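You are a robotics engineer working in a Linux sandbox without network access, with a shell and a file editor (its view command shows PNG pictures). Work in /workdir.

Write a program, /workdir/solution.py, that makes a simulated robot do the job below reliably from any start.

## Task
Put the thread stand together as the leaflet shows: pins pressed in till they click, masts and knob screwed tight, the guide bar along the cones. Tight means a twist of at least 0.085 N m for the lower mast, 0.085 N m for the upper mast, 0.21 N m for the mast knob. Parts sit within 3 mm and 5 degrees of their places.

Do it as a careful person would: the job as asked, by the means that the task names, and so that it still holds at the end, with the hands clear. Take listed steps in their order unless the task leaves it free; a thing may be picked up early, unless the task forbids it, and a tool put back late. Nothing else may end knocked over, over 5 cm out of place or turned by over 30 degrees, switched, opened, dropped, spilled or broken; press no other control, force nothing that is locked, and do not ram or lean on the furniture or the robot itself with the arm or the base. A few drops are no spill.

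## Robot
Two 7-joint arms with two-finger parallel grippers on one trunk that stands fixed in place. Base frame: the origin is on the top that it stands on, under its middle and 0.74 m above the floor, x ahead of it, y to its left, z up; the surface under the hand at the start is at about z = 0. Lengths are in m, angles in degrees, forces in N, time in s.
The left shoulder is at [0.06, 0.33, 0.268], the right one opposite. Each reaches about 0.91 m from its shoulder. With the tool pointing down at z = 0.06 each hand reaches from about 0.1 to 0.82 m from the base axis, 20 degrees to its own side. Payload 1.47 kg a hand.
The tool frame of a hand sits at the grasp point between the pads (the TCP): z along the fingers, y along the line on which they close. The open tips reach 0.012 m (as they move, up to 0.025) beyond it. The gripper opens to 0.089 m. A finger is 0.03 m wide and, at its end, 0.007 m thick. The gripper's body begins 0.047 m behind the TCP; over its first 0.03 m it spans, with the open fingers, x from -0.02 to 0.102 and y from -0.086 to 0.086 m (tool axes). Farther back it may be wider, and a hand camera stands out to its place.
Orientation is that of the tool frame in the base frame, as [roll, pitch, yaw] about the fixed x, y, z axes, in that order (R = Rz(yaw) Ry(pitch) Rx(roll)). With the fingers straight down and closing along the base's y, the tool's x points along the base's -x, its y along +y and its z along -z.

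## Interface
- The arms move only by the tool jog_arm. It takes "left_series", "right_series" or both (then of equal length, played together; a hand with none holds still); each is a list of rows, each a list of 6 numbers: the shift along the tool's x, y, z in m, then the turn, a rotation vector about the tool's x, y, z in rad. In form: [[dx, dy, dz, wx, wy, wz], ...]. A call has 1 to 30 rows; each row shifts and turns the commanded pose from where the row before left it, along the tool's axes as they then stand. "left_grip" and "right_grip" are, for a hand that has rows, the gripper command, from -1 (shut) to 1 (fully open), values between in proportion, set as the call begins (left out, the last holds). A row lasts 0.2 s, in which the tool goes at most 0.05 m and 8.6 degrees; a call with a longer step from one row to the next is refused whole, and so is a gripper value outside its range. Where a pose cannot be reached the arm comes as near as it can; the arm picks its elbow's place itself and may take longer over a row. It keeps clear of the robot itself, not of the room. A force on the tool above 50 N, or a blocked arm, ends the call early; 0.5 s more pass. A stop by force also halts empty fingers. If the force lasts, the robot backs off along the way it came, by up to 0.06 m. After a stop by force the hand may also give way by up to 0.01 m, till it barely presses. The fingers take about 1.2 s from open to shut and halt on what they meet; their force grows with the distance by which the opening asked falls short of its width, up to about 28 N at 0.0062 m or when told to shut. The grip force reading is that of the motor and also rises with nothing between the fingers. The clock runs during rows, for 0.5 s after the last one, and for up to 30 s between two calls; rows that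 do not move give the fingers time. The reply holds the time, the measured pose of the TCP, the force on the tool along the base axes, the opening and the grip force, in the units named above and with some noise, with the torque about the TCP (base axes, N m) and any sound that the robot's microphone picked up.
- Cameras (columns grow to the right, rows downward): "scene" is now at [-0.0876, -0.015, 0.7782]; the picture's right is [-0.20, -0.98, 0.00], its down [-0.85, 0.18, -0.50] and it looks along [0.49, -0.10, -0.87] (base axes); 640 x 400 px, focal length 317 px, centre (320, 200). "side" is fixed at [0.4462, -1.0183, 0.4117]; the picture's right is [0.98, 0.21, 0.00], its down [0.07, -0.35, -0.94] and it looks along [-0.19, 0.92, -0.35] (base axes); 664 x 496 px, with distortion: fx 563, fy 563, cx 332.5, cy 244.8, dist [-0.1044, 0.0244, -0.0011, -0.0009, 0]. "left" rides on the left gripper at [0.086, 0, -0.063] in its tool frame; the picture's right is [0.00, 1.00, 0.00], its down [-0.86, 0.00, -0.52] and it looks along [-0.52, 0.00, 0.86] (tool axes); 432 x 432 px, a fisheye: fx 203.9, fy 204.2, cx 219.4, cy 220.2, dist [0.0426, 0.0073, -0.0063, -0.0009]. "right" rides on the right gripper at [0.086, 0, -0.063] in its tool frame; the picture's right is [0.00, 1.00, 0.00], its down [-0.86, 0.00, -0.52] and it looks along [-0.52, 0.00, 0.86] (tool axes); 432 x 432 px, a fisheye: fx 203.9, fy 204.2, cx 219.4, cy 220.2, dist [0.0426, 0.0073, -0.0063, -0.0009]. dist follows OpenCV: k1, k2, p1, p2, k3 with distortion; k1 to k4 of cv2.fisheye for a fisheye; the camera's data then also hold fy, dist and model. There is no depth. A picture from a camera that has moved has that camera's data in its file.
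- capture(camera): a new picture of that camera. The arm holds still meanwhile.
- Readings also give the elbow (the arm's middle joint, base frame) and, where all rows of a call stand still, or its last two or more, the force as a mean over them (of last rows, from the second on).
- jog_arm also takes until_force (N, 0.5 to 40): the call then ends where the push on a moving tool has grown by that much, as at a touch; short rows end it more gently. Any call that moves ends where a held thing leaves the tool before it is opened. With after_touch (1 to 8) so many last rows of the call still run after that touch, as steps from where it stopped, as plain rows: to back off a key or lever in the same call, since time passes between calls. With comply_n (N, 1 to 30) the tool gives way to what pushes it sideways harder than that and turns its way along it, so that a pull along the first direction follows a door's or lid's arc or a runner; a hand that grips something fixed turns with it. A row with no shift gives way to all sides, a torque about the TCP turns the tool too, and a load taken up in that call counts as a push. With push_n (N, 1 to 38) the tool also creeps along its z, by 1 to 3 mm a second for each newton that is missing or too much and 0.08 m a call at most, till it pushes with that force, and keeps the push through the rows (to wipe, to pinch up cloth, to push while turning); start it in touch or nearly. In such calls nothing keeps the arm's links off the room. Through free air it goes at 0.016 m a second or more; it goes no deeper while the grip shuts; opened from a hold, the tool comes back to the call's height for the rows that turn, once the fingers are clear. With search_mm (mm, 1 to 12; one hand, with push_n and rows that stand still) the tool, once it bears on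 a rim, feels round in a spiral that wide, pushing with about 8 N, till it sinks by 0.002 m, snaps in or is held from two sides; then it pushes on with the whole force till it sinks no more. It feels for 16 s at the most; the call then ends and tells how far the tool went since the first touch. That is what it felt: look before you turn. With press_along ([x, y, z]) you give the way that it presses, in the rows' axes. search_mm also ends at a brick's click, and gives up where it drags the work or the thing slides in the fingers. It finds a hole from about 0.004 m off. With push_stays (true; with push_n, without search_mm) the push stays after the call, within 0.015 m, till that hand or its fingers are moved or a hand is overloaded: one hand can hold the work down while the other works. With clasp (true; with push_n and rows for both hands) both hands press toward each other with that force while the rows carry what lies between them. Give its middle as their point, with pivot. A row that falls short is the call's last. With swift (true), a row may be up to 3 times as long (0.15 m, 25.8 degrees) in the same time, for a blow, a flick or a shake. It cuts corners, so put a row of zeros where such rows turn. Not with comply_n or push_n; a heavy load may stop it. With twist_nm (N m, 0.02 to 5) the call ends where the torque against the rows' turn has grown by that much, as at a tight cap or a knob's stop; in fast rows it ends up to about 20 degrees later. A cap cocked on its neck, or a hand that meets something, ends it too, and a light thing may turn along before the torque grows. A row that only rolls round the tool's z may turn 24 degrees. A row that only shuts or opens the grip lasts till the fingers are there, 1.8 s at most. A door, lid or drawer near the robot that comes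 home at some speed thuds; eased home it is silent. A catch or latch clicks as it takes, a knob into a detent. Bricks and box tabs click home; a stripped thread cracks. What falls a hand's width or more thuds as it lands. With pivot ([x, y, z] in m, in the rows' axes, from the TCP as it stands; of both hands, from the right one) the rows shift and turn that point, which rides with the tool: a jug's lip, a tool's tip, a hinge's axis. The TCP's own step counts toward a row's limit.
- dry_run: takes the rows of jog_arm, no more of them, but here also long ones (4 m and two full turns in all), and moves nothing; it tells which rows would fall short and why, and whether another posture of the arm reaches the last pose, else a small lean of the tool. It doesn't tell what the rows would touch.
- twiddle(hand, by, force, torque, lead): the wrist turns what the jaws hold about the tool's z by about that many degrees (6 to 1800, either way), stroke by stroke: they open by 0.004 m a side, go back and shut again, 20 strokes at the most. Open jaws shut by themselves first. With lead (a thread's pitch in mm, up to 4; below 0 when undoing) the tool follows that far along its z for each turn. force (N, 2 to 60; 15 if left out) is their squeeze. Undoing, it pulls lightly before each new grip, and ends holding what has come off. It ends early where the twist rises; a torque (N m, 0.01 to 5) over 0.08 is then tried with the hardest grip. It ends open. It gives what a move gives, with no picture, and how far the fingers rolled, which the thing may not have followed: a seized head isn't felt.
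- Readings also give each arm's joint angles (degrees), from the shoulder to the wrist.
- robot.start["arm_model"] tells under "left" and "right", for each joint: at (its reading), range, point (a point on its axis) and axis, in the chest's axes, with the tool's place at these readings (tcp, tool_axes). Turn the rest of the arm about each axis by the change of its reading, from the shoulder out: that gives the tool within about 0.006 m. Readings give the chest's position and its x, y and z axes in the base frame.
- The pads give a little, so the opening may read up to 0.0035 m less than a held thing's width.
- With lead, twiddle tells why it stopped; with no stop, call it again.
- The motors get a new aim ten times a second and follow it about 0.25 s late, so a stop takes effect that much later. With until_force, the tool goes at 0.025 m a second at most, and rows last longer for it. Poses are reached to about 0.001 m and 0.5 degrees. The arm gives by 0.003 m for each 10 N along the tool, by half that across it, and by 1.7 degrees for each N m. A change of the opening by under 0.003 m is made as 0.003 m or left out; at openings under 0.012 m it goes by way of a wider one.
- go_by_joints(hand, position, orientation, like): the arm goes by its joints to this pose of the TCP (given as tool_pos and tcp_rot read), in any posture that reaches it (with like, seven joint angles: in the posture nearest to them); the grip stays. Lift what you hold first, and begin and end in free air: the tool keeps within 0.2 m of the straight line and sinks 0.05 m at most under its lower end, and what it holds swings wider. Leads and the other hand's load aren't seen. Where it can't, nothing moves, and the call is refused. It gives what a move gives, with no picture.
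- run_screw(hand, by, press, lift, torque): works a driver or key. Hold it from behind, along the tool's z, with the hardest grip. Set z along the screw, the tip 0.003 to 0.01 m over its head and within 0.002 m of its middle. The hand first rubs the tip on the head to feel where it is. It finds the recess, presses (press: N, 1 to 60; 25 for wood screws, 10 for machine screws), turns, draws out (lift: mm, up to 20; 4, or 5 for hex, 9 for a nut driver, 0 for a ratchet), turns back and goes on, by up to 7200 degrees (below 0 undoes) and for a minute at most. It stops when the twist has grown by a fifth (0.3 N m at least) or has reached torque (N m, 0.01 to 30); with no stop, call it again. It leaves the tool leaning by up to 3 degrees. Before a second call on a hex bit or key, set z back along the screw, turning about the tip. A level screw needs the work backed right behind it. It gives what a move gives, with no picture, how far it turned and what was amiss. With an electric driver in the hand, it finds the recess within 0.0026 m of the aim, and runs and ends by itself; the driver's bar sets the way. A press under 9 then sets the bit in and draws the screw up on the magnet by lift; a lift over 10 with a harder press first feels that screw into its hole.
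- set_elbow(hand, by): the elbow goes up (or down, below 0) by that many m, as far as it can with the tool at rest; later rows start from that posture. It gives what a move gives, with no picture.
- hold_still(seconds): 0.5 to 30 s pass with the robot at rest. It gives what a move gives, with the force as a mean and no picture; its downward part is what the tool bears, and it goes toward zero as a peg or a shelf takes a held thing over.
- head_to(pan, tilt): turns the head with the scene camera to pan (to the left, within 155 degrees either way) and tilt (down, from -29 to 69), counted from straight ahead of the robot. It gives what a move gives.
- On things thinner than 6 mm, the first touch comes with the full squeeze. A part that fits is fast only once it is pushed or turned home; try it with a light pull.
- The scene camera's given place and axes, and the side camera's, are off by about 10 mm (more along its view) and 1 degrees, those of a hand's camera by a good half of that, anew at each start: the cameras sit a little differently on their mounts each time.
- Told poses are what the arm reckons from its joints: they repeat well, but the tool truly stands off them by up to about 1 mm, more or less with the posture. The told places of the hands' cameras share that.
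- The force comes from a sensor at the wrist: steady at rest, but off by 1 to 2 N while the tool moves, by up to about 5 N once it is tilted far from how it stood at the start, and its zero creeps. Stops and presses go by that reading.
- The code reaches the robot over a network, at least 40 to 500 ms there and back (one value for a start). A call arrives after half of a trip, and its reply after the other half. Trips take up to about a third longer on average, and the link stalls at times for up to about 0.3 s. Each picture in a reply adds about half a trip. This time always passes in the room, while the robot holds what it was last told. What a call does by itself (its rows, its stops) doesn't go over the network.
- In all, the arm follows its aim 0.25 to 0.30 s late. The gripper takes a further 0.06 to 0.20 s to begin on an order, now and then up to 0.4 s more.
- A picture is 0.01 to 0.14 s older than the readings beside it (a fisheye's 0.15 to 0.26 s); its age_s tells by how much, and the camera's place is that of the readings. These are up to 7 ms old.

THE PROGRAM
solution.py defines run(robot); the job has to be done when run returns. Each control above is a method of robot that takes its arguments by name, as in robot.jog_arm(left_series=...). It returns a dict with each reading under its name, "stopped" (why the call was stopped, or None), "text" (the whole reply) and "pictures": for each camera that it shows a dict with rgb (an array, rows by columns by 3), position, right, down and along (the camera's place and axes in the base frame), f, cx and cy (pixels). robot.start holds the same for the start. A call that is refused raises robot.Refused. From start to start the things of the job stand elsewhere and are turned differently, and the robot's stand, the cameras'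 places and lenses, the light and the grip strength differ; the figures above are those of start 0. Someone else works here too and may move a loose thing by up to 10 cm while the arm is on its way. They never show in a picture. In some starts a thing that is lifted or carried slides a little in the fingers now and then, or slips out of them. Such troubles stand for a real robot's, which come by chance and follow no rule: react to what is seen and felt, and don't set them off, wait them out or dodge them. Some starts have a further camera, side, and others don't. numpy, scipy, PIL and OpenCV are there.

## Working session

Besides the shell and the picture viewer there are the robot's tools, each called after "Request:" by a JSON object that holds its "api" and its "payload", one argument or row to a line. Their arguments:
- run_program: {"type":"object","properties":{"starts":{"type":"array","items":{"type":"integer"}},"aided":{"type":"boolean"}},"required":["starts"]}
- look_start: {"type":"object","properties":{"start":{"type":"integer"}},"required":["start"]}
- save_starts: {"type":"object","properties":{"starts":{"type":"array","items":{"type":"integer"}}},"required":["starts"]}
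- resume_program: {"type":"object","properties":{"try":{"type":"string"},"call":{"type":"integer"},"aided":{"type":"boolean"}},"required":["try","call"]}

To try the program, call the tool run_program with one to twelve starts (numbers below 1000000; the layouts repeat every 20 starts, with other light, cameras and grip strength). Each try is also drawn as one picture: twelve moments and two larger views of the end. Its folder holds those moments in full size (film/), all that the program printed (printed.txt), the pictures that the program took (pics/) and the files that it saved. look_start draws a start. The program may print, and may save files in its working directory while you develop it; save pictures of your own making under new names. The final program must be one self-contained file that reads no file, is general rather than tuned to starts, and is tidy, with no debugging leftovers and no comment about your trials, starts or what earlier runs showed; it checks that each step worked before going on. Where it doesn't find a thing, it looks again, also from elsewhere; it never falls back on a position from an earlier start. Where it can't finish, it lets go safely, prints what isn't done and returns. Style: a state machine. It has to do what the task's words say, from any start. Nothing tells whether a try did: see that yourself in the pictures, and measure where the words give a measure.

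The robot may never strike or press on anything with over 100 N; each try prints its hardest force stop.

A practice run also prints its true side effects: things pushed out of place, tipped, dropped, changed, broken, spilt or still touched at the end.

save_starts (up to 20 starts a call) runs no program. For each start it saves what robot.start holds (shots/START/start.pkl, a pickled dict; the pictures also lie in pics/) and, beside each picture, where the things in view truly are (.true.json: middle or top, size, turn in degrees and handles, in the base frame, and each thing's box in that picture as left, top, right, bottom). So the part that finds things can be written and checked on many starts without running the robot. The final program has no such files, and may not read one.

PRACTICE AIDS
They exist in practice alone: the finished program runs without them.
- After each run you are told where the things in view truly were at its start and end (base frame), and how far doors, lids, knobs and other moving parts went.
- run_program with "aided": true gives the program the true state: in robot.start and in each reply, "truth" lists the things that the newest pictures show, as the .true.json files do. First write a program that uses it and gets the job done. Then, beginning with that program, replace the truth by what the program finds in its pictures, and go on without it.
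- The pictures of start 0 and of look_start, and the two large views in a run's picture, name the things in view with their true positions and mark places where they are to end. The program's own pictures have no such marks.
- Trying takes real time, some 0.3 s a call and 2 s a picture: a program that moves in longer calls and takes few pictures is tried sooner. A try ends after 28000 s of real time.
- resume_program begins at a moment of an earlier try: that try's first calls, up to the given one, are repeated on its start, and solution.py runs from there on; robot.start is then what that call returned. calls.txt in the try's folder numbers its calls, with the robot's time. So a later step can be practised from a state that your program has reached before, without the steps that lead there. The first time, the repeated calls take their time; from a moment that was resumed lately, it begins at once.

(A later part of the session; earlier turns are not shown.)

```bash
cd /workdir && cat src/00_head.py src/10_geometry.py src/15_solids.py src/20_view.py src/25_base.py
```

```text
"""Puts the thread stand together in the order of its leaflet.

The hand cameras are first calibrated on the stand's base.  A state machine
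then takes each part through FIND, PICK, (RIGHT,) FIT and CHECK.  Parts are
located by fitting their outlines to the pictures; every move is checked
against what is known to stand on the table.  Lengths are in metres and
angles in degrees; a pose is a 4 x 4 matrix in the robot's base frame.
"""
import heapq
import itertools
from dataclasses import dataclass, replace
from enum import Enum, auto
from functools import cache, cached_property

import cv2
import numpy as np
from scipy.optimize import least_squares
from scipy.spatial.transform import Rotation
# ---------------------------------------------------------------- geometry

X, Y, Z = np.eye(3)
DOWN = np.diag([1.0, -1.0, -1.0])  # fingers down, hand camera on the +x side


def unit(v):
    return v / (np.linalg.norm(v, axis=-1, keepdims=True) + 1e-12)


def wrap(angle):
    return (angle + 180.0) % 360.0 - 180.0


def bearing(v):
    return float(np.degrees(np.arctan2(v[1], v[0])))


def heading(angle):
    return np.array([np.cos(np.radians(angle)), np.sin(np.radians(angle)), 0.0])


def flat(v):
    return np.array([v[0], v[1], 0.0])


def gap(a, b):
    """Level distance between two points."""
    return float(np.hypot(a[0] - b[0], a[1] - b[1]))


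def between(a, b):
    """Angle between two directions."""
    return float(np.degrees(np.arccos(np.clip(unit(a) @ unit(b), -1.0, 1.0))))


def turn(axis, angle):
    return Rotation.from_rotvec(unit(np.asarray(axis, float)) * np.radians(angle)).as_matrix()


def swing(a, b):
    """The smallest rotation that takes direction a to direction b."""
    axis = np.cross(a, b)
    if np.linalg.norm(axis) < 1e-9:
        axis = np.cross(a, X if abs(a[0]) < 0.9 else Y)
    return turn(axis, between(a, b))


def frame(position=(0.0, 0.0, 0.0), rotation=np.eye(3)):
    pose = np.eye(4)
    pose[:3, :3], pose[:3, 3] = rotation, position
    return pose


def twisted(vector):
    """The pose given by a shift and a rotation vector."""
    return frame(vector[:3], Rotation.from_rotvec(vector[3:]).as_matrix())


def shifted(pose, shift):
    return frame(pose[:3, 3] + shift, pose[:3, :3])


def apply(pose, points):
    return np.asarray(points, float) @ pose[:3, :3].T + pose[:3, 3]


def inverse(pose):
    return frame(-pose[:3, :3].T @ pose[:3, 3], pose[:3, :3].T)


def tool_rotation(yaw, along=-Z):
    """The tool pointing `along`, its camera on the side given by yaw."""
    return swing(-Z, along) @ turn(Z, yaw) @ DOWN


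def tool_yaw(rotation):
    return bearing((swing(rotation[:, 2], -Z) @ rotation)[:, 0])


def step_between(a, b):
    """The jog row that leads from tool pose a to tool pose b."""
    step = inverse(a) @ b
    return np.r_[step[:3, 3], Rotation.from_matrix(step[:3, :3]).as_rotvec()]
def beyond(excess):
    """Signed distance from how far points lie outside each pair of faces."""
    return np.linalg.norm(np.maximum(excess, 0.0), axis=-1) + np.minimum(excess.max(axis=-1), 0.0)


class Drum:
    """A convex solid turned round an upright axis, given by (height, width) pairs in mm."""

    RING = np.array([heading(angle) for angle in range(0, 360, 10)])

    def __init__(self, *profile, at=(0.0, 0.0)):
        self.z, self.r = np.array(profile).T / [[1000.0], [2000.0]]
        self.at = flat(at)
        self.corners = self.rings(self.z)

    def rings(self, heights):
        return np.vstack([self.at + self.RING * np.interp(z, self.z, self.r) + Z * z for z in heights])

    def skin(self, step):
        """Points all over the side."""
        return self.rings(np.union1d(self.z, np.arange(self.z[0], self.z[-1], step)))

    def distance(self, p):
        radial = np.hypot(p[..., 0] - self.at[0], p[..., 1] - self.at[1]) - np.interp(p[..., 2], self.z, self.r)
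        axial = np.maximum(self.z[0] - p[..., 2], p[..., 2] - self.z[-1])
        return beyond(np.stack([radial, axial], axis=-1))


class Box:
    """A block between two bounds on each axis, given in mm."""

    def __init__(self, x, y, z):
        self.bounds = np.sort([x, y, z]) / 1000.0
        self.corners = np.array(list(itertools.product(*self.bounds)))

    def distance(self, p):
        return beyond(np.abs(p - self.bounds.mean(axis=1)) - np.ptp(self.bounds, axis=1) / 2)

    def skin(self, step):
        """Points all over the faces."""
        axes = [np.linspace(a, b, int(np.ceil((b - a) / step)) + 1) for a, b in self.bounds]
        points = np.array(list(itertools.product(*axes)))
        return points[self.distance(points) > -1e-6]
# ---------------------------------------------------------------- pictures

class View:
    """A picture and the camera that took it, corrected by `mount` and `tint`."""

    def __init__(self, picture, mount=np.eye(4), tint=1.0):
        axes = np.column_stack([picture[key] for key in ("right", "down", "along")])
        self.told = frame(picture["position"], Rotation.from_matrix(axes).as_matrix())
        self.focal = np.array([picture["f"], picture.get("fy", picture["f"])])
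        self.middle = np.array([picture["cx"], picture["cy"]])
        self.fisheye = picture["dist"] if picture.get("model") == "fisheye" else None
        self.raw = cv2.GaussianBlur(picture["rgb"].astype(np.float32), (0, 0), 0.7)
        self.clear = np.zeros(self.raw.shape[:2], np.float32)
        self.clear[3:-3, 3:-3] = 1.0
        if self.fisheye is not None:
            rows, columns = np.indices(self.clear.shape)
            self.clear *= np.hypot(columns - self.middle[0], rows - self.middle[1]) < 1.13 * self.focal[0]
        self.correct(mount, tint)

    def correct(self, mount, tint):
        self.pose = self.told @ mount
        self.eye = self.pose[:3, 3]
        self.rgb = (self.raw * tint).astype(np.float32)
        red, green, blue = np.log(self.rgb + 6.0).transpose(2, 0, 1)
        self.warmth, self.yellowness, self.light = red - green, green - blue, (red + green) / 2
        self.colours = self.rgb @ np.array([[1, 0, 0.2], [-1, 1, 0.2], [0, -1, 0.1]], np.float32)
        self.maps = {}

    def bend(self, angle):
        return angle * np.polyval([*self.fisheye[::-1], 1.0], angle ** 2)

    def project(self, points, pose=None):
        p = apply(inverse(self.pose if pose is None else pose), points)
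        if self.fisheye is None:
            return self.middle + self.focal * p[..., :2] / np.maximum(p[..., 2:], 1e-6)
        off = np.linalg.norm(p[..., :2], axis=-1, keepdims=True) + 1e-12
        angle = np.minimum(np.arctan2(off, p[..., 2:]), 1.5)
        return self.middle + self.focal * p[..., :2] * self.bend(angle) / off

    def rays(self, pixels):
        p = (np.asarray(pixels, float) - self.middle) / self.focal
        off = np.linalg.norm(p, axis=-1, keepdims=True) + 1e-12
        if self.fisheye is None:
            angle = np.arctan(off)
        else:
            angles = np.linspace(0.0, 1.45, 200)
            angle = np.interp(off, self.bend(angles), angles)
        return np.concatenate([p / off * np.sin(angle), np.cos(angle)], axis=-1) @ self.pose[:3, :3].T

    def on_level(self, pixels, z):
        rays = self.rays(pixels)
        return self.eye + rays * (z - self.eye[2]) / np.minimum(rays[..., 2:], -1e-3)

    def shows(self, points):
        return sample(self.clear, self.project(points)) > 0.99

    def blank(self, points):
        """Marks the picture as hidden within the hull of these points."""
        hull = cv2.convexHull(self.project(points).round().astype(np.int32))
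        cv2.fillConvexPoly(self.clear, hull, 0.0)
        cv2.polylines(self.clear, [hull], True, 0.0, 5)


def sample(image, pixels):
    """Reads an image between its pixels; zero outside of it."""
    listed = pixels.reshape(-1, 2).astype(np.float32)
    width = 1024
    padded = np.vstack([listed, np.zeros((width - len(listed) % width, 2), np.float32)])
    values = cv2.remap(image, padded.reshape(-1, width, 2), None, cv2.INTER_LINEAR)
    return values.reshape(len(padded), -1)[:len(listed)].reshape(pixels.shape[:-1] + image.shape[2:])


def rim(corners, eye, spacing=0.015):
    """Points on the outline of a convex solid seen from `eye`, and the way the outline runs."""
    rays = (corners - eye) @ swing(Z, corners.mean(axis=0) - eye)
    seen = rays[:, :2] / np.maximum(rays[:, 2:], 1e-4)
    order = cv2.convexHull((seen * 1000).astype(np.float32), returnPoints=False)[:, 0]
    loop = corners[np.r_[order, order[0]]]
    run = np.r_[0.0, np.cumsum(np.linalg.norm(np.diff(unit(loop - eye), axis=0), axis=1))]
    stops = np.linspace(0.0, run[-1], max(12, int(run[-1] / spacing)), endpoint=False)

    def at(shift):
        return np.column_stack([np.interp((stops + shift) % run[-1], run, c) for c in loop.T])

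    return at(0.0), unit(at(0.002) - at(-0.002))


def normals(view, points, tangents):
    """Picture points of an outline and the unit steps that lead out of it."""
    pixels = view.project(points)
    along = unit(view.project(points + 1e-4 * tangents) - pixels)
    return pixels, np.stack([along[..., 1], -along[..., 0]], axis=-1)


@dataclass
class Trace:
    """Where a picture shows the edges that belong to some points of a model."""
    view: View
    points: np.ndarray
    found: np.ndarray
    outward: np.ndarray
    weight: np.ndarray

    def misfit(self, pose, camera=None, swell=0.0):
        pixels = self.view.project(apply(pose, self.points), camera)
        return (np.sum((pixels - self.found) * self.outward, axis=1) + swell) * self.weight


def trace(view, image, pose, points, tangents, reach, full):
    """Seeks the steepest fall of `image` within `reach` pixels across an outline.

    A fall of `full` per pixel gets the whole weight; in a colour image any change counts.
    """
    pixels, outward = normals(view, apply(pose, points), tangents @ pose[:3, :3].T)
    steps = np.arange(-reach - 1.0, reach + 1.01, 0.5)
    line = pixels[:, None] + steps[:, None] * outward[:, None]
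    profile = sample(image, line)
    fall = profile[:, :-2] - profile[:, 2:]
    if fall.ndim == 3:
        fall = np.linalg.norm(fall, axis=2)
    steps = steps[1:-1]
    peak = np.argmax(fall * np.exp(-0.5 * (steps / reach) ** 2), axis=1)
    height = fall[np.arange(len(fall)), peak]
    mass = np.maximum(fall - 0.5 * height[:, None], 0.0) * (np.abs(steps - steps[peak, None]) <= 1.5) + 1e-9
    offset = mass @ steps / mass.sum(axis=1)
    weight = np.clip(height / full, 0.0, 1.0) * (sample(view.clear, line).min(axis=1) > 0.99)
    return Trace(view, points, pixels + offset[:, None] * outward, outward, weight)


def solve(misfit, start, spread):
    """Robust fit of parameters that are expected within `spread` of zero."""
    spread = np.asarray(spread, float)

    def terms(scaled):
        pixels = misfit(scaled * spread)
        return np.r_[np.sign(pixels) * np.sqrt(np.log1p((pixels / 0.6) ** 2)), 2.0 * scaled]

    return least_squares(terms, start / spread, method="lm", diff_step=None, xtol=1e-4, ftol=1e-4).x * spread
# ---------------------------------------------------------------- the stand's base
# Its frame has x along the long side, to the left, and y from the stud to the holes.

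BASE = Box((-125, 125), (-75, 75), (0, 20))
BASE_TOP = 0.020
HOLES = np.array([[x, 0.035, BASE_TOP] for x in (0.085, 0.0, -0.085)])
STUD = np.array([0.0, -0.045, BASE_TOP])
RING = np.array([-0.082, -0.040, BASE_TOP])
BORE = Drum((0, 8.5))
BASE_COLOUR = np.array([0.887, 1.0, 0.819])


def level_pose(x, y, yaw, z=0.0):
    return frame((x, y, z), turn(Z, yaw))


def spot_base(view):
    """The base's pose from a view of the whole table, or None."""
    cell = 0.003
    grid = np.stack(np.meshgrid(np.arange(-0.1, 0.8, cell), np.arange(-0.7, 0.7, cell), [BASE_TOP]), -1)[:, :, 0]
    pixels = view.project(grid)
    green = (sample(view.warmth, pixels) < -0.01) & (sample(view.yellowness, pixels) > 0.08)
    green = cv2.morphologyEx(green.astype(np.uint8), cv2.MORPH_OPEN, np.ones((5, 5)))
    for contour in cv2.findContours(green, cv2.RETR_EXTERNAL, cv2.CHAIN_APPROX_SIMPLE)[0]:
        centre, size, angle = cv2.minAreaRect(contour)
        filled = cv2.contourArea(contour) > 0.8 * size[0] * size[1]
        if filled and np.allclose(np.sort(size) * cell, (0.15, 0.25), atol=0.025):
            x, y = grid[0, 0, :2] + cell * np.array(centre)
            return level_pose(x, y, (angle + 90.0 * (size[0] < size[1])) % 180.0)
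    return None


def trace_sides(view, base, reach):
    points, tangents = rim(BASE.corners, apply(inverse(base), view.eye), 0.03)
    upper = points[:, 2] > BASE_TOP - 1e-4
    return trace(view, view.rgb[..., 1] - view.rgb[..., 0], base, points[upper], tangents[upper], reach, 8.0)


def trace_holes(view, base, reach):
    rims = [rim(BORE.corners + hole, apply(inverse(base), view.eye), 0.008) for hole in HOLES]
    return trace(view, -view.light, base, *map(np.vstack, zip(*rims)), reach, 0.1)


def calibrate(views, base):
    """Fits the base's pose and a hand camera's mount to views of the base; also gives the share that fits."""
    spread = [0.03, 0.03, 0.1] + [0.01] * 3 + [0.02] * 3 + [1.0]
    guess, start = np.zeros(10), base

    def poses(v):
        return start @ twisted([v[0], v[1], 0, 0, 0, v[2]]), twisted(v[3:9])

    for reach, holes in ((40, False), (20, False), (10, False), (5, False), (3, True), (2, True)):
        if holes and reach == 3:
            half_turn = frame(rotation=turn(Z, 180))
            sharp = [sum(trace_holes(v, pose, 2).weight.sum() for v in views) for pose in (base, base @ half_turn)]
            start = base = base @ half_turn if sharp[1] > sharp[0] else base
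            guess[:3] = 0.0
        sides = [trace_sides(view, base, reach) for view in views]
        bores = [trace_holes(view, base, reach) for view in views if holes]

        def misfit(v):
            pose, mount = poses(v)
            return np.concatenate([t.misfit(pose, t.view.told @ mount, v[9]) for t in sides]
                                  + [t.misfit(pose, t.view.told @ mount) for t in bores]) * min(1.0, 3.0 / reach)

        guess = solve(misfit, guess, spread)
        base, mount = poses(guess)
        for view in views:
            view.correct(mount, 1.0)
    errors = misfit(guess)
    return base, mount, float(np.mean(np.abs(errors[errors != 0]) < 1.0))


def colour_cast(views, base):
    """The channel gains that give the base its proper green."""
    face = apply(base, Box((-100, 100), (-50, 50), (20, 20)).skin(0.01))
    colours = np.vstack([sample(view.raw, view.project(face[view.shows(face)])) for view in views]) + 1.0
    return BASE_COLOUR / np.median(colours / colours[:, 1:2], axis=0)
```

```bash
cd /workdir && cat src/30_parts.py src/35_find.py
```

```text
# ---------------------------------------------------------------- the parts and their looks

def ramp(value, none, full):
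    return np.clip((value - none) / (full - none), 0.0, 1.0)


def usual(image, size, scale):
    """The median of each pixel's surroundings."""
    return cv2.medianBlur(np.clip(image * scale + 20, 0, 255).astype(np.uint8), size) / scale - 20 / scale


def white(view):
    return (ramp(view.yellowness, 0.28, 0.14) * ramp(view.warmth, -0.09, -0.04) * ramp(view.warmth, 0.35, 0.25)
            * ramp(view.light, 4.1, 4.6))


def steel(view):
    """Bare metal mirrors its surroundings, only duller or greyer."""
    duller = usual(view.light, 61, 40.0) - view.light
    greyer = usual(view.yellowness, 61, 200.0) - view.yellowness
    plain = ramp(view.yellowness, 0.85, 0.65) * ramp(view.yellowness, -0.2, -0.1) * ramp(view.warmth, 0.55, 0.4)
    return np.maximum(ramp(duller, 0.02, 0.2), ramp(greyer, 0.04, 0.16)) * plain * ramp(duller, 1.4, 1.0)


def dark(view):
    return ramp(usual(view.light, 121, 40.0) - view.light, 0.25, 0.7)


def black(view):
    return dark(view) * ramp(view.yellowness, 0.5, 0.3) * ramp(np.abs(view.warmth - 0.12), 0.35, 0.2)


def brown(view):
    return dark(view) * ramp(view.warmth, 0.3, 0.48) * ramp(view.warmth - view.yellowness, 0.7, 0.35)


def crimson(view):
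    return ramp(view.warmth - view.yellowness, 0.1, 0.55) * ramp(view.warmth, 1.9, 1.5)


def green(view):
    return ramp(view.warmth, 0.06, -0.04) * ramp(view.yellowness, 0.0, 0.06)


def pale(view):
    return ramp(usual(view.warmth, 201, 300.0) - view.warmth, -0.06, 0.06) * ramp(view.warmth, -0.08, -0.04)


def red(view):
    return ramp(view.warmth, 0.6, 1.2) * ramp(view.yellowness, -0.1, -0.02)


def yellow(view):
    return ramp(view.yellowness - 3 * view.warmth, 0.05, 0.35) * ramp(view.yellowness, 0.5, 0.8)


def blue(view):
    return ramp(view.yellowness, -0.05, -0.3) * ramp(view.warmth, 0.05, -0.1)


def brass(view):
    return ramp(view.yellowness - 1.5 * view.warmth, 0.15, 0.4) * ramp(view.warmth, 0.22, 0.33)


@dataclass
class Spot:
    """A disc on a thing, in mm, within which a channel of the picture is lower than round it."""
    z: float
    width: float
    at: tuple = (0, 0)
    side: int = 1
    channel: str = "light"


@dataclass(eq=False)
class Kind:
    """A sort of thing.  Its frame has z along its axis and the origin under its foot."""
    name: str
    colour: callable
    body: tuple  # solids that have this colour
    trim: tuple = ()  # its other solids
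    trim_colour: callable = None
    spots: tuple = ()
    tilts: tuple = (0, 90)  # of its axis, in the ways it can rest
    perch: float = 0.0  # its height in its rack, if it has one
    round: bool = True

    def __post_init__(self):
        self.solids = self.body + self.trim
        self.corners = np.vstack([solid.corners for solid in self.solids])
        self.middle = (self.corners.min(axis=0) + self.corners.max(axis=0)) / 2
        self.lies_at = min(self.tilts, key=lambda tilt: abs(tilt - 90))
        self.thin = self.colour in (steel, brass)
        self.girth = float(np.ptp(self.body[0].corners[:, 1]))
        self.size = float(np.linalg.norm(self.corners - self.middle, axis=1).max())

    @cached_property
    def skin(self):
        return np.vstack([solid.skin(0.003) for solid in self.solids])


def cone_kind(colour):
    return Kind(f"{colour.__name__} cone", colour, (Drum((10, 51), (13, 55.5), (86, 40.5), (91, 27)),),
                (Drum((0, 47), (10, 45)), Drum((91, 27.5), (99, 26))),
                spots=(Spot(99, 19), Spot(0, 40, side=-1)), tilts=(0, 60, 95))


PIN = Kind("pin", steel, (Drum((0, 8), (80, 8), (85, 3)), Drum((12, 16), (14, 16))),
           spots=(Spot(14, 16, channel="yellowness"),), tilts=(0, 94), perch=0.010)
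HOLDER = Kind("holder", white, (Drum((0, 49), (4, 49)), Drum((4, 41), (35.5, 34.5))),
              spots=(Spot(35.5, 9), Spot(0, 9, side=-1)), tilts=(0, 102, 180))
CUSHION = Kind("pincushion", crimson, (Drum((21, 37), (27, 38.5), (33, 32), (36.5, 20), (38, 6)),),
               (Drum((0, 32), (2, 35), (21, 35.5)),), brown, tilts=(0, 87, 180))
LOWER_MAST = Kind("lower mast", steel, (Drum((0, 16), (100, 16)), Drum((100, 6), (118, 6))),
                  spots=(Spot(100, 16, channel="yellowness"),))
UPPER_MAST = Kind("upper mast", brass, (Drum((0, 16), (85, 16)),), (Drum((85, 6), (103, 6)),))
CONES = tuple(map(cone_kind, (red, yellow, blue)))
BAR = Kind("guide bar", white, (Box((-105, 105), (-10, 10), (0, 8)),),
           spots=tuple(Spot(8, 6, (x, 0)) for x in (-90, -30, 0, 30, 90)), tilts=(0,), perch=0.018, round=False)
KNOB = Kind("knob", black, (Drum((0, 18), (6, 18)), Drum((6, 30), (18, 30), (20, 20), (21, 6))), tilts=(0, 85, 180))
SLAB = Kind("base", green, (BASE,), spots=tuple(Spot(20, 8.5, 1000 * hole) for hole in HOLES), round=False)
PIN_BOARD, CONE_BOARD = (Kind("board", pale, (Box((-x, x), (-y, y), (0, 8)),), round=False)
                         for x, y in ((110, 110), (130, 120)))
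LEAFLET = Kind("leaflet", white, (Box((-210, 210), (-0.5, 0.5), (0, 300)),), tilts=(30,), round=False)


@dataclass(eq=False)
class Thing:
    kind: Kind
    pose: np.ndarray
    score: float = 0.0
    views: tuple = ()  # those it was found in

    @property
    def centre(self):
        return apply(self.pose, self.kind.middle)

    @property
    def tilt(self):
        return between(self.pose[:3, 2], Z)

    @property
    def lying(self):
        return 30 < self.tilt < 150

    @property
    def bottom(self):
        return float(apply(self.pose, self.kind.corners)[:, 2].min())

    def distance(self, points):
        local = apply(inverse(self.pose), points)
        return np.min([solid.distance(local) for solid in self.kind.solids], axis=0)


def ground(points, supports):
    """The height of the table, a board or the base under each point, or close beside it."""
    height = np.zeros(len(points))
    for support in supports:
        corner = support.kind.corners.max(axis=0)
        over = np.all(np.abs(apply(inverse(support.pose), points)[:, :2]) < corner[:2] + 0.002, axis=1)
        height = np.maximum(height, over * corner[2])
    return height


def sunk(points, supports):
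    """How far the deepest of the points lies under the table, a board or the base."""
    return float((ground(points, supports) - points[:, 2]).max())
# ---------------------------------------------------------------- finding things

def likeness(view, colour):
    if colour not in view.maps:
        view.maps[colour] = colour(view).astype(np.float32)
    return view.maps[colour]


def patches(thing, view, coloured):
    """For each colour of a thing: where the view shows it, and which points of the outline bound it."""
    for colour, bounds in ((thing.kind.colour, coloured), (thing.kind.trim_colour, ~coloured)):
        if colour and bounds.any():
            yield likeness(view, colour), bounds


def outline(thing, view):
    """The thing's visible edges in its own frame: points, tangents, and which bound its colour."""
    kind, eye = thing.kind, apply(inverse(thing.pose), view.eye)
    march = np.linspace(-0.06, 0.06, 81)
    edges = []
    for solid in kind.solids:
        points, tangents = rim(solid.corners, eye)
        rays = points[:, None] + march[:, None] * unit(eye - points)[:, None]
        free = np.ones(len(points), bool)
        for other in set(kind.solids) - {solid}:
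            alike = solid in kind.body and other in kind.body
            free &= other.distance(rays[:, alike | (march >= 0)]).min(axis=1) > 2e-4
        edges.append((points[free], tangents[free], np.full(free.sum(), solid in kind.body)))
    return tuple(map(np.concatenate, zip(*edges)))


def facing_spots(thing, view):
    """For each spot that faces the camera: the image in which it stands out, and its rim."""
    eye = apply(inverse(thing.pose), view.eye)
    for spot in thing.kind.spots:
        disc = Drum((spot.z, spot.width)).corners + flat(spot.at) / 1000
        if spot.side * unit(eye - disc[0])[2] > 0.4:
            yield -getattr(view, spot.channel), *rim(disc, eye)


def agreement(thing, view):
    """How well a view bears out a thing, from 0 to 1, and the share of it that is in sight."""
    def across(image, points, tangents, reach):
        pixels, outward = normals(view, apply(thing.pose, points), tangents @ thing.pose[:3, :3].T)
        seen = sample(view.clear, pixels + 3 * outward) * sample(view.clear, pixels - 3 * outward) > 0.99
        sideways = outward[:, ::-1] * [1, -1]
        return [sample(image, pixels + step) for step in
                (-reach * outward, reach * outward, -reach * sideways, reach * sideways)] + [seen]

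    points, tangents, coloured = outline(thing, view)
    inner, outer, before, behind, seen = across(view.colours, points, tangents, 1.5)
    if seen.mean() < 0.3 or not (seen & coloured).any():
        return 0.0, 0.0
    change = np.linalg.norm(inner - outer, axis=1) - np.linalg.norm(before - behind, axis=1)
    marks = [ramp(change / (inner[:, 2] + outer[:, 2] + 1.0), 0.0, 0.12)[seen].mean()]
    depth = max(2.2, 0.09 * view.focal[0] * min(thing.kind.girth, 0.03) / np.linalg.norm(view.eye - thing.centre))
    for image, bounds in patches(thing, view, coloured):
        inner, outer = across(image, points, tangents, depth)[:2]
        if (seen & bounds).any():
            marks.append(0.02 + 0.98 * (inner * (1.0 - 0.7 * outer))[seen & bounds].mean())
    spots = [across(*spot, 1.5) for spot in facing_spots(thing, view)]
    spots = [ramp(inner - outer, 0.0, 0.1)[shown].mean() for inner, outer, _, _, shown in spots if shown.any()]
    if spots:
        marks.append(0.2 + 0.8 * np.mean(spots))
    return float(np.prod(marks) ** (1 / len(marks))), float(seen.mean())


def rate(thing, views):
    scores, shares = np.array([agreement(thing, view) for view in views]).T
    nearness = np.array([1 / np.linalg.norm(view.eye - thing.centre) for view in views])
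    thing.score = float(np.average(scores, weights=shares * nearness ** 2) if shares.any() else 0.0)
    return thing


def refine(thing, views, spread, axes=np.eye(3), reaches=(8, 4, 2, 2)):
    """Fits a thing's outline to the views; `spread` is its freedom along and about `axes`."""
    start, centre = thing.pose, thing.centre
    about = frame(centre, axes)
    spread = np.r_[spread[:3], np.radians(spread[3:]), 1.0] + 1e-6
    guess = np.zeros(7)
    thing = Thing(thing.kind, start, views=tuple(views))

    def posed(v):
        return about @ twisted(v[:6]) @ inverse(about) @ start

    for reach in reaches:
        traces = []
        for view in (view for view in views if view.shows(apply(thing.pose, thing.kind.corners)).any()):
            points, tangents, coloured = outline(thing, view)
            if reach > 4:
                traces += [trace(view, image, thing.pose, points[bounds], tangents[bounds], reach, 0.2)
                           for image, bounds in patches(thing, view, coloured)]
            else:
                traces.append(trace(view, view.colours, thing.pose, points, tangents, reach, 5.0))
                traces += [trace(view, image, thing.pose, *edge, reach, 0.05) for image, *edge in facing_spots(thing, view)]
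        if not traces:
            break
        guess = solve(lambda v: np.concatenate([t.misfit(posed(v), swell=v[6]) for t in traces]) * min(1, 3 / reach),
                      guess, spread)
        thing.pose = posed(guess)
    return rate(thing, views)


def hunches(kind, views, centre, reach, rotations, level, cell):
    """Rough poses round a spot of the table at which the views show a patch of the kind's colour."""
    grid = np.stack(np.meshgrid(*[np.arange(c - reach, c + reach, cell) for c in centre[:2]], [0.0]), -1)[:, :, 0]
    layers, found = {}, []

    def layer(offset):
        z = round(offset[2] / 0.01)
        if z not in layers:
            total, weight = 0.0, 1.0
            for view in views:
                pixels = view.project(grid + Z * z * 0.01)
                share = sample(view.clear, pixels) / np.sum((grid - view.eye) ** 2, axis=-1)
                total, weight = total + share * sample(likeness(view, kind.colour), pixels), weight + share
            layers[z] = (total / weight).astype(np.float32)
        return cv2.warpAffine(layers[z], np.c_[np.eye(2), -offset[:2] / cell], grid.shape[1::-1])

    body = np.vstack([solid.corners for solid in kind.body])
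    for rotation in rotations:
        pose = frame(-rotation @ kind.middle, rotation)
        pose[2, 3] += level - Thing(kind, pose).bottom
        corners = apply(pose, body)
        points, tangents = rim(corners, 10 * Z, kind.size / 60)
        outward = np.cross(Z, tangents)
        core = np.linspace(body.min(axis=0), body.max(axis=0), 12)[1:-1] * (Z if kind.round else X + Z)
        inner = np.vstack([points[::2] - 0.004 * outward[::2], apply(pose, core)])
        votes = np.mean([layer(p) for p in inner], axis=0) - np.mean([layer(p) for p in points + 0.007 * outward], axis=0)
        peaks = (votes == cv2.dilate(votes, np.ones((7, 7)))) & (votes > 0.08)
        found += [Thing(kind, shifted(pose, p), float(vote)) for p, vote in zip(grid[peaks], votes[peaks])]
    return sorted(found, key=lambda thing: -thing.score)


def distinct(things, distance, angle=181.0):
    """Drops things that nearly repeat a better one."""
    kept = []
    for thing in sorted(things, key=lambda t: -t.score):
        if not any(gap(thing.centre, other.centre) < distance
                   and between(thing.pose[:3, 2], other.pose[:3, 2]) < angle for other in kept):
            kept.append(thing)
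    return kept


def settle(thing, views, supports, reaches=(4, 2, 2)):
    """Fits a loose thing, and sets it quite upright and quite on its support if it is nearly so."""
    kind = thing.kind
    give = 1.0 if kind.thin and thing.tilt < 30 else 12.0 if kind.round else 3.0
    thing = refine(thing, views, [0.006, 0.006, 0.005, give, give, 10.0], reaches=reaches)
    rotation, upright = thing.pose[:3, :3], thing.tilt < (1.5 if kind is BAR else 5.0 if kind.size > 0.03 else 9.0)
    if upright:
        rotation = swing(rotation[:, 2], Z) @ rotation
    pose = frame(thing.centre, rotation) @ frame(-kind.middle)
    lifts = [sunk(apply(pose, kind.skin), supports)] + [kind.perch - pose[2, 3]] * (upright and kind.perch > 0)
    lift = min(lifts, key=abs)
    if abs(lift) < 0.004:
        spin = 0.0 if upright and kind.round else 3.0
        thing = refine(Thing(kind, shifted(pose, lift * Z)), views, [0.003, 0.003, 0, 0, 0, spin], reaches=(2, 2))
    odd = min(abs(thing.tilt - tilt) for tilt in kind.tilts) > 20
    thing.score -= 0.03 * (thing.tilt > 25) + 0.08 * odd + ramp(lift, 0.004, 0.05) + 0.12 * ramp(-lift, 0.004, 0.01)
    return thing


def search(kind, views, centre, reach, level, tilts, free):
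    """Rough poses of things of a kind round a spot, the likeliest first; `free` tells where one could be."""
    for tilt in tilts:
        yaws = range(0, 360 if kind.round else 180, 6 if kind.thin or kind is BAR else 15)
        rotations = [turn(Z, yaw) @ turn(X, tilt) for yaw in ([0] if kind.round and tilt % 180 == 0 else yaws)]
        rough = hunches(kind, views, centre, reach, rotations, level, 0.002 if kind.thin and not tilt else 0.004)
        yield from distinct(list(filter(free, rough[:400])), 0.012 if kind.thin else 0.02, 40)[:16 if kind.thin else 9]


def spot_flat(kind, views, centre, reach, rotations):
    """The likeliest place of a big thing on the table, or None."""
    rough = distinct(hunches(kind, views, centre, reach, rotations, 0.0, kind.size / 32), 0.02)
    fitted = [refine(thing, views, [0.015, 0.015, 0, 0, 0, 4], reaches=(12, 8, 5, 3)) for thing in rough[:8]]
    return max((thing for thing in fitted if thing.score > 0.5), key=lambda thing: thing.score, default=None)


def turns(pose, most, tilt=0):
    """Rotations that differ from a pose's by up to `most` about the vertical."""
    return [pose[:3, :3] @ turn(Z, yaw) @ turn(X, tilt) for yaw in range(-most, most + 1, 5)]
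```

```bash
cd /workdir && cat src/40_arm.py src/45_plan.py
```

```text
# ---------------------------------------------------------------- the arms

OPEN = 0.089
STILL = np.zeros(6)
MISHAPS = ("left the tool", "passed its limit", "blocked")
HOUSING = (Box((-22, 22), (-50, 50), (-80, -47)), Box((-32, 32), (-54, 54), (-115, -80)),
           Box((-39, 39), (-50, 50), (-180, -115)), Box((-55, 55), (-55, 55), (-310, -180)),
           Box((72, 112), (-16, 16), (-100, -58)), Box((36, 80), (-7, 7), (-130, -90)))


class Setback(Exception):
    """Something did not go as planned."""


def tip_reach(opening):
    """How far the finger tips lie beyond the TCP."""
    return float(np.sqrt(0.055 ** 2 - (opening / 2 - 0.009) ** 2) - 0.030)


def fingers(opening):
    half, tip = opening * 500, tip_reach(opening) * 1000
    return [Box(x, (side * (half + inner), side * (half + outer)), (tip - back, tip - front))
            for side in (-1, 1) for x, inner, outer, front, back in
            (((-16, 16), 0, 7, 0, 18), ((-16, 16), 0, 14, 18, 37), ((-16, 16), 5, 34, 37, 66), ((-8, 8), 10, 41, 66, 100))]


@cache
def hull_points(opening_mm):
    """Points all over the gripper and the wrist, in the tool frame."""
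    return np.vstack([box.skin(0.009) for box in fingers(opening_mm / 1000)]
                     + [box.skin(step) for box, step in zip(HOUSING, (0.011, 0.02, 0.03, 0.04, 0.016, 0.02))])


def gripper_points(opening):
    return hull_points(round(opening * 1000))


class Arm:
    """One arm with its gripper and hand camera."""

    def __init__(self, robot, name, readings):
        self.robot, self.name, self.readings = robot, name, readings
        model = robot.start["arm_model"][name]
        self.foot = flat(model["point"][0])
        self.sense = np.sign(model["axis"][6][2])
        self.side = np.sign(self.foot[1])
        self.mount, self.tint = np.eye(4), 1.0
        self.cargo = np.zeros((0, 3))  # points of what it holds, in the tool frame
        self.heard = ""

    def reading(self, key):
        return self.readings[f"{self.name}_{key}"]

    @property
    def pose(self):
        return frame(self.reading("tool_pos"), Rotation.from_euler("xyz", self.reading("tcp_rot"), True).as_matrix())

    @property
    def bulk(self):
        """The points that ride on the tool."""
        return self.cargo if len(self.cargo) else gripper_points(OPEN)

    @property
    def opening(self):
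        return float(np.clip(self.reading("grip_width"), 0.0, OPEN))

    def facing(self, position, roll):
        """A pose with the fingers down and the camera turned by `roll` from pointing away from the arm's foot."""
        return frame(position, tool_rotation(bearing(position - self.foot) + roll))

    def roll(self, pose):
        return wrap(tool_yaw(pose[:3, :3]) - bearing(pose[:3, 3] - self.foot))

    def route(self, goals, shift=0.04, angle=7.5, start=None):
        """Poses through the goals that go round the arm's foot and never wind the wrist past its stop."""
        poses = [self.pose if start is None else start]
        wrist = self.sense * self.reading("joint angles")[6] if start is None else 0.0
        roll = wrist + wrap(self.roll(poses[0]) - wrist)
        for goal in goals:
            start = poses[-1]
            a, b = start[:3, 3] - self.foot, goal[:3, 3] - self.foot
            change = self.roll(goal) - roll
            if abs(wrap(change)) < 30:
                change = wrap(change)
            yaw, turned = bearing(a) + roll, change + wrap(bearing(b) - bearing(a))
            least = min(0.24, gap(a, 0 * Z), gap(b, 0 * Z))
            count = max(1.0, np.linalg.norm(b - a) / shift, np.hypot(turned, between(start[:3, 2], goal[:3, 2])) / angle)
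            for t in np.linspace(0, 1, int(np.ceil(count)) + 1)[1:]:
                p = a + t * (b - a)
                p[:2] *= max(1.0, least / gap(p, 0 * Z))
                along = unit(start[:3, 2] + t * (goal[:3, 2] - start[:3, 2]))
                poses.append(frame(self.foot + p, tool_rotation(yaw + t * turned, along)))
            roll += change
        return poses

    def reaches(self, goals):
        for coarseness in (1, 2, 4):
            poses = self.route(goals, 0.08 * coarseness, 25 * coarseness)
            if len(poses) <= 31:
                break
        rows = [step_between(a, b).tolist() for a, b in zip(poses, poses[1:])]
        try:
            return "fall short" not in self.robot.dry_run(**{f"{self.name}_series": rows})["text"]
        except self.robot.Refused:
            return False

    def jog(self, rows, opening=None, **options):
        options[f"{self.name}_series"] = [row.tolist() for row in rows]
        if opening is not None:
            options[f"{self.name}_grip"] = float(np.clip(2 * opening / OPEN - 1, -1, 1))
        reply = self.robot.jog_arm(**options)
        self.readings.update(reply)
        self.heard += str(reply.get("heard"))
        stop = reply["stopped"]
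        if stop and (not options.keys() & {"until_force", "search_mm"} or any(words in stop for words in MISHAPS)):
            raise Setback(stop)
        return reply

    def move(self, *goals, opening=None, rest=0, exact=True):
        """Goes through the goals, then stands still for `rest` rows."""
        for _ in range(3):
            poses, rows = self.route(goals), []
            for a, b in zip(poses, poses[1:]):
                parts = int(np.linalg.norm(b[:3, 3] - a[:3, 3]) / 0.049)
                for left in range(parts + 1, 0, -1):
                    rows.append(step_between(a, b) / left)
                    a = a @ twisted(rows[-1])
            rows += [STILL] * rest
            for first in range(0, len(rows), 30):
                self.jog(rows[first:first + 30], opening)
                opening = None
            miss, goals = step_between(self.pose, goals[-1]), goals[-1:]
            if not exact or np.linalg.norm(miss[:3]) < 0.003 and np.linalg.norm(miss[3:]) < 0.02:
                return
            if np.linalg.norm(miss[:3]) > 0.02 or np.linalg.norm(miss[3:]) > 0.1:
                break
        raise Setback(f"the {self.name} arm fell short")

    def feel(self, goal, force):
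        """Creeps to the goal unless it meets something; returns the distance left."""
        whole = step_between(self.pose, goal)
        length = max(float(np.linalg.norm(whole[:3])), 1e-4)
        marks = np.r_[np.arange(0, length - 0.014, max(0.005, length / 20)), np.arange(max(0, length - 0.012), length, 0.002), length]
        start = self.pose
        poses = [start @ twisted(whole * mark / length) for mark in marks]
        self.jog([step_between(a, b) for a, b in zip(poses, poses[1:])], until_force=force)
        return float(np.linalg.norm(step_between(self.pose, goal)[:3]))

    def seek(self, radius_mm, force):
        """Feels round for the hole under what it holds and pushes that down."""
        return self.jog([STILL] * 5, search_mm=radius_mm, push_n=force, press_along=(-Z @ self.pose[:3, :3]).tolist())

    def press(self, force):
        """Pushes slowly along the tool until it bears with this force."""
        for _ in range(2):
            if self.jog([np.r_[0.0012 * Z, 0, 0, 0]] * 30, until_force=force)["stopped"]:
                return

    def screw(self, torque):
        """Turns what it holds clockwise for a while; returns how far, and whether it is tight."""
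        reply = self.robot.twiddle(hand=self.name, by=1800, force=25, torque=torque, lead=1)
        self.readings.update(reply)
        return reply["fingers rolled"], "torque asked" in str(reply["stopped"])

    def grip(self, opening):
        self.jog([STILL], opening)

    def look(self):
        view = View(self.robot.capture(camera=self.name)["pictures"][self.name], self.mount, self.tint)
        for box in fingers(self.opening) + [HOUSING[0], Box((-22, 22), (-70, 70), (-80, -50))]:
            view.blank(apply(self.pose, box.skin(0.02)))
        return view
# ---------------------------------------------------------------- planning grasps

STAND = Kind("stud and ring", None, (Drum((20, 7), (33, 7), at=STUD), Drum((20, 44), (28, 44), at=RING)))
COLUMN = Kind("column", None, (Drum((0, 130), (20, 130)), Drum((20, 105), (300, 105))))
POST = Kind("head post", None, (Drum((0, 100), (700, 100)),))
EASEL = Kind("leaflet", None, (Box((-210, 210), (-120, 0), (0, 306)),))
UNSEEN = Kind("what has not been seen yet", None, (Box((-1000, 1000), (-1000, 1000), (0, 270)),))
RACK = Kind("pin rack", None, (Box((-35, 35), (-16, 16), (-10, 12)),))
RESTS = Kind("bar rests", None, (Box((-64, -52), (-21, 21), (-10, 0)), Box((52, 64), (-21, 21), (-10, 0))))
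LEAFLET_GIVE = 0.006  # the leaflet slides away from a finger that grazes it


def clearance(points, obstacles, most=0.05):
    """The least distance of the points from the obstacles, if under `most`."""
    least = most
    for thing in obstacles:
        near = points[np.sum((points - thing.centre) ** 2, axis=1) < (thing.kind.size + least) ** 2]
        if len(near):
            least = min(least, float(thing.distance(near).min()) + LEAFLET_GIVE * (thing.kind is EASEL))
    return least


@dataclass(eq=False)
class Step:
    """One step of the leaflet.  Heights are those of the part's foot over the table."""
    name: str
    kind: Kind
    place: np.ndarray  # in the base's frame
    meets: float  # where the part first meets what takes it
    rests: float  # where it rests once it is put on
    home: float  # where it ends, after pressing or screwing
    grips: tuple  # (x, z) in mm: points of the part for the middle of the pads
    torque: float = 0.0
    rolled: float = 0.0  # how far it has been screwed
    part: Thing = None  # once the step is done

    @property
    def needs_force(self):
        return self.home < self.rests

    def seat(self, base, height):
        return base @ frame(flat(self.place) + Z * height)

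    def holds(self, thing, base):
        """Whether a thing stands in this place, though perhaps not home."""
        foot = apply(inverse(self.seat(base, self.rests)), thing.pose[:3, 3])
        askew = not thing.kind.round and abs(thing.pose[:3, 0] @ base[:3, 1]) > 0.06
        return gap(foot, 0 * Z) < 0.004 and self.home - self.rests - 0.006 < foot[2] < 0.005 and thing.tilt < 8 and not askew


def leaflet_steps():
    sides = ("left", "middle", "right")
    return ([Step(f"{side} pin", PIN, hole, 0.020, 0.018, 0.008, ((0, 37),)) for side, hole in zip(sides, HOLES)]
            + [Step(f"{side} holder", HOLDER, hole, 0.093, 0.023, 0.023, ((0, 27), (0, 33))) for side, hole in zip(sides, HOLES)]
            + [Step("pincushion", CUSHION, RING, 0.028, 0.020, 0.020, ((0, 31), (0, 25))),
               Step("lower mast", LOWER_MAST, STUD, 0.033, 0.024, 0.020, ((0, 72), (0, 86)), torque=0.2)]
            + [Step(kind.name, kind, hole, 0.093, 0.026, 0.026, ((0, 58), (0, 72))) for kind, hole in zip(CONES, HOLES)]
            + [Step("upper mast", UPPER_MAST, STUD, 0.138, 0.125, 0.120, ((0, 58), (0, 70)), torque=0.2),
               Step("guide bar", BAR, STUD, 0.223, 0.205, 0.205, ((0, 11), (28, 11), (-28, 11), (86, 11), (-86, 11))),
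               Step("knob", KNOB, STUD, 0.223, 0.219, 0.213, ((0, 21), (0, 12)), torque=0.27)])


@dataclass
class Grasp:
    """A way to hold a part."""
    pose: np.ndarray  # of the tool at the part
    hold: np.ndarray  # of the part in the tool frame
    width: float
    opening: float
    backoff: float  # along the tool, from where the finger tips are well clear of the part
    cost: float

    @property
    def lean(self):
        return between(self.hold[:3, 2], -Z)

    def before(self, pose):
        return pose @ frame(-Z * self.backoff)

    def load(self, kind):
        """The points of the gripper and of the part in it, also as it hangs after a slide."""
        part = apply(self.hold, kind.skin[::7])
        return np.vstack([gripper_points(self.width), part, part + 0.02 * Z])


def grasp_at(part, rotation, point, supports):
    """The deepest grasp with the tool turned so and its pads aimed at a point of the part, or None."""
    kind = part.kind
    aim = apply(part.pose, point)
    local = (apply(part.pose, kind.skin) - aim) @ rotation
    lane = local[np.abs(local[:, 0]) < 0.016]
    width = 2 * np.abs(lane[np.abs(lane[:, 2]) < 0.017, 1]).max()
    opening = min(OPEN, width + 0.018)
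    pads = np.vstack([gripper_points(width), gripper_points(opening)])
    pads = pads[pads[:, 2] > -0.02]
    pose = frame(aim - rotation[:, 2] * (tip_reach(width) - 0.018), rotation)
    for _ in range(2):
        pose = pose @ frame(Z * max(0.0, sunk(apply(pose, pads), supports) + 0.0015) / rotation[2, 2])
    hold = inverse(pose) @ part.pose
    local = apply(hold, kind.skin)
    lane = local[np.abs(local[:, 0]) < 0.016]
    between_pads = lane[np.abs(lane[:, 2] - tip_reach(width) + 0.019) < 0.018]
    if not len(between_pads) or np.abs(between_pads[:, 1]).max() < 0.45 * width - 0.001:
        return None
    width = 2 * np.abs(between_pads[:, 1]).max()
    bearing_points = between_pads[np.abs(between_pads[:, 1]) > width / 2 - 0.001]
    bite = min(tip_reach(width) - bearing_points[:, 2].min(), 0.018)
    if bite < 0.003 or part.distance(apply(pose, gripper_points(width + 0.004))).min() < 0.001:
        return None
    backoff = tip_reach(opening) - lane[:, 2].min() + 0.03
    return Grasp(pose, hold, width, opening, backoff, 1.5 * (1 - bite / 0.018) ** 2 + 30 * abs(point[0]))


def grasps(step, part, supports, upright_only):
    """Ways to take the part, with the jaws closing across its axis and the tool leaning along it."""
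    leans = (0,) if upright_only else (0, 20, 35, 50, 62, 76, 90, 120, 135, 150, 180)
    sides = range(0, 360, 15 if part.kind.round else 180)
    level = swing(part.pose[:3, 2], Z)
    spin = turn(Z, bearing(part.pose[:3, 2]) - bearing(level @ part.pose[:3, 0])) if part.lying else np.eye(3)
    for lean, about, (rank, (x, z)) in itertools.product({*leans, *np.negative(leans)}, sides, enumerate(step.grips)):
        rotation = part.pose[:3, :3] @ spin @ turn(Z, about) @ turn(Y, lean) @ DOWN
        slant = between(rotation[:, 2], -Z)
        if slant < 66 and abs(rotation[2, 1]) < 0.55:
            grasp = grasp_at(part, rotation, np.array([x, 0, z]) / 1000, supports)
            if grasp:
                grasp.cost += (slant / 45) ** 2 + 0.3 * (lean != 0) + 0.1 * rank
                grasp.cost += 3.0 * (step.needs_force and lean != 0) + 6 * abs(rotation[2, 1]) * part.lying
                yield grasp


def crowding(grasp, pose, obstacles, supports):
    """The cost of bringing the tool to a pose along its axis; infinite if it would touch something."""
    hand = gripper_points(grasp.opening)
    if max(sunk(apply(pose, hand), supports), sunk(apply(pose, hand[hand[:, 2] < -0.04]), supports) + 0.007) > 0:
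        return np.inf
    sweep = np.vstack([hand - Z * back for back in np.linspace(0, grasp.backoff, 4)])
    sweep = np.vstack([apply(pose, sweep), apply(shifted(pose, 0.04 * Z), hand), apply(shifted(pose, 0.08 * Z), hand)])
    room = clearance(sweep, obstacles, 0.014)
    return np.inf if room < 0.001 else 3.0 * (1 - room / 0.014) ** 2


def set_downs(grasp, kind, spot):
    """(tilt, tool pose) for the ways to stand or lay a held part on a level spot."""
    lean = np.degrees(np.arctan2(-grasp.hold[0, 2], -grasp.hold[2, 2]))
    lying = [side * kind.lies_at for side in (-1, 1) if kind.round]
    for tilt in [0] * (kind is not PIN) + lying:
        slant = wrap(lean + tilt)
        for yaw in range(0, 360, 30) if abs(slant) < 66 else ():
            pose = frame(rotation=turn(Z, yaw) @ turn(Y, slant) @ DOWN)
            part = Thing(kind, pose @ grasp.hold)
            lowest = min(part.bottom, apply(pose, gripper_points(grasp.opening))[:, 2].min() - 0.001)
            if part.bottom - lowest < 0.006 * (tilt != 0) + 1e-6:
                yield abs(tilt), shifted(pose, spot - flat(part.centre) - Z * lowest)


def strain(arm, pose):
    """How awkward a pose is for an arm."""
    wrist = apply(pose, -0.25 * Z)
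    near, far = gap(wrist, arm.foot), gap(pose[:3, 3], arm.foot)
    inward = max(0.0, (near - far) / 0.25) * ramp(near, 0.45, 0.7)
    return ((max(0.0, abs(arm.roll(pose)) - 70) / 55) ** 2 + (max(0.0, 0.24 - near) / 0.05) ** 2
            + (max(0.0, near - 0.45) / 0.2) ** 2 + (max(0.0, 0.2 - far) / 0.06) ** 2 + 3 * inward)


def alike(a, b):
    """Whether two tool poses are much the same."""
    return np.linalg.norm(a[:3, 3] - b[:3, 3]) < 0.04 and np.sum(a[:3, :3] * b[:3, :3]) > 2.89


@dataclass
class Plan:
    """Which arm takes a part, how, and where its tool goes with it."""
    arm: Arm
    grasp: Grasp
    place: np.ndarray = None
    to_seat: bool = True  # else the part is only set down where it is easier to take


class Planner:
    """Finds the cheapest plan for a part.  Each test is made only once a plan is the cheapest left."""

    def __init__(self, table, step, part, ruled_out):
        self.table, self.step, self.part, self.ruled_out = table, step, part, list(ruled_out)
        self.obstacles = table.obstacles(but=part)
        self.in_place = step.holds(part, table.base)
        self.queue, self.count = [], itertools.count()

    def offer(self, cost, test, plan):
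        if cost < np.inf:
            heapq.heappush(self.queue, (cost, next(self.count), test, plan))

    def best(self):
        table = self.table
        for grasp, arm in itertools.product(grasps(self.step, self.part, table.supports, self.in_place), table.arms):
            self.offer(grasp.cost + strain(arm, grasp.pose) + 1.5 * (arm not in table.out), self.take, Plan(arm, grasp))
        while self.queue and len(self.ruled_out) < 120:
            cost, _, test, plan = heapq.heappop(self.queue)
            poses = [pose for pose in (plan.grasp.pose, plan.place) if pose is not None]
            if not any(arm is plan.arm and alike(pose, old) for arm, old in self.ruled_out for pose in poses):
                if test(cost, plan):
                    return plan
        raise Setback(f"there is no way to take the {self.part.kind.name}")

    def take(self, cost, plan):
        cost += crowding(plan.grasp, plan.grasp.pose, self.obstacles, self.table.supports)
        if self.in_place:
            self.offer(cost, self.reach, replace(plan, place=plan.grasp.pose))
            return
        self.offer(cost + 5.0, self.aside, plan)
        if plan.grasp.lean < 95:
            self.offer(cost, self.seat, plan)

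    def offer_place(self, cost, plan):
        arm = plan.arm
        cost += (between(plan.place[:3, 2], -Z) / 45) ** 2 + abs(arm.roll(plan.place) - arm.roll(plan.grasp.pose)) / 400
        self.offer(cost + strain(arm, plan.place), self.put, plan)

    def seat(self, cost, plan):
        seat = self.step.seat(self.table.base, self.step.rests)
        for yaw in range(0, 360, 15 if self.part.kind.round else 180):
            self.offer_place(cost, replace(plan, place=seat @ frame(rotation=turn(Z, yaw)) @ inverse(plan.grasp.hold)))

    @cached_property
    def lay_bys(self):
        return self.table.lay_bys(self.part)

    def aside(self, cost, plan):
        for more, spot in self.lay_bys:
            for tilt, place in set_downs(plan.grasp, self.part.kind, spot):
                if tilt < self.part.tilt - 45 or tilt < self.part.tilt + 45 and gap(spot, self.part.centre) > 0.06:
                    top = (place @ plan.grasp.hold)[:3, 2]
                    awkward = min(between(top, flat(arm.foot - spot)) + 200 * gap(arm.foot, spot) for arm in self.table.arms)
                    self.offer_place(cost + more + (tilt > 0) * (1 + awkward / 100), replace(plan, place=place, to_seat=False))

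    def put(self, cost, plan):
        self.offer(cost + crowding(plan.grasp, plan.place, self.obstacles, self.table.supports), self.reach, plan)

    def reach(self, cost, plan):
        table, arm, grasp = self.table, plan.arm, plan.grasp
        table.make_room(arm)
        there = table.free_way(arm, grasp.before(grasp.pose)) + [grasp.pose]
        onward = table.way(arm, grasp.pose, shifted(plan.place, 0.06 * Z), grasp.load(self.part.kind), self.part)
        if arm.reaches(there + onward + [plan.place]):
            return True
        self.ruled_out.append((arm, plan.place if arm.reaches(there) else grasp.pose))
        return False
```

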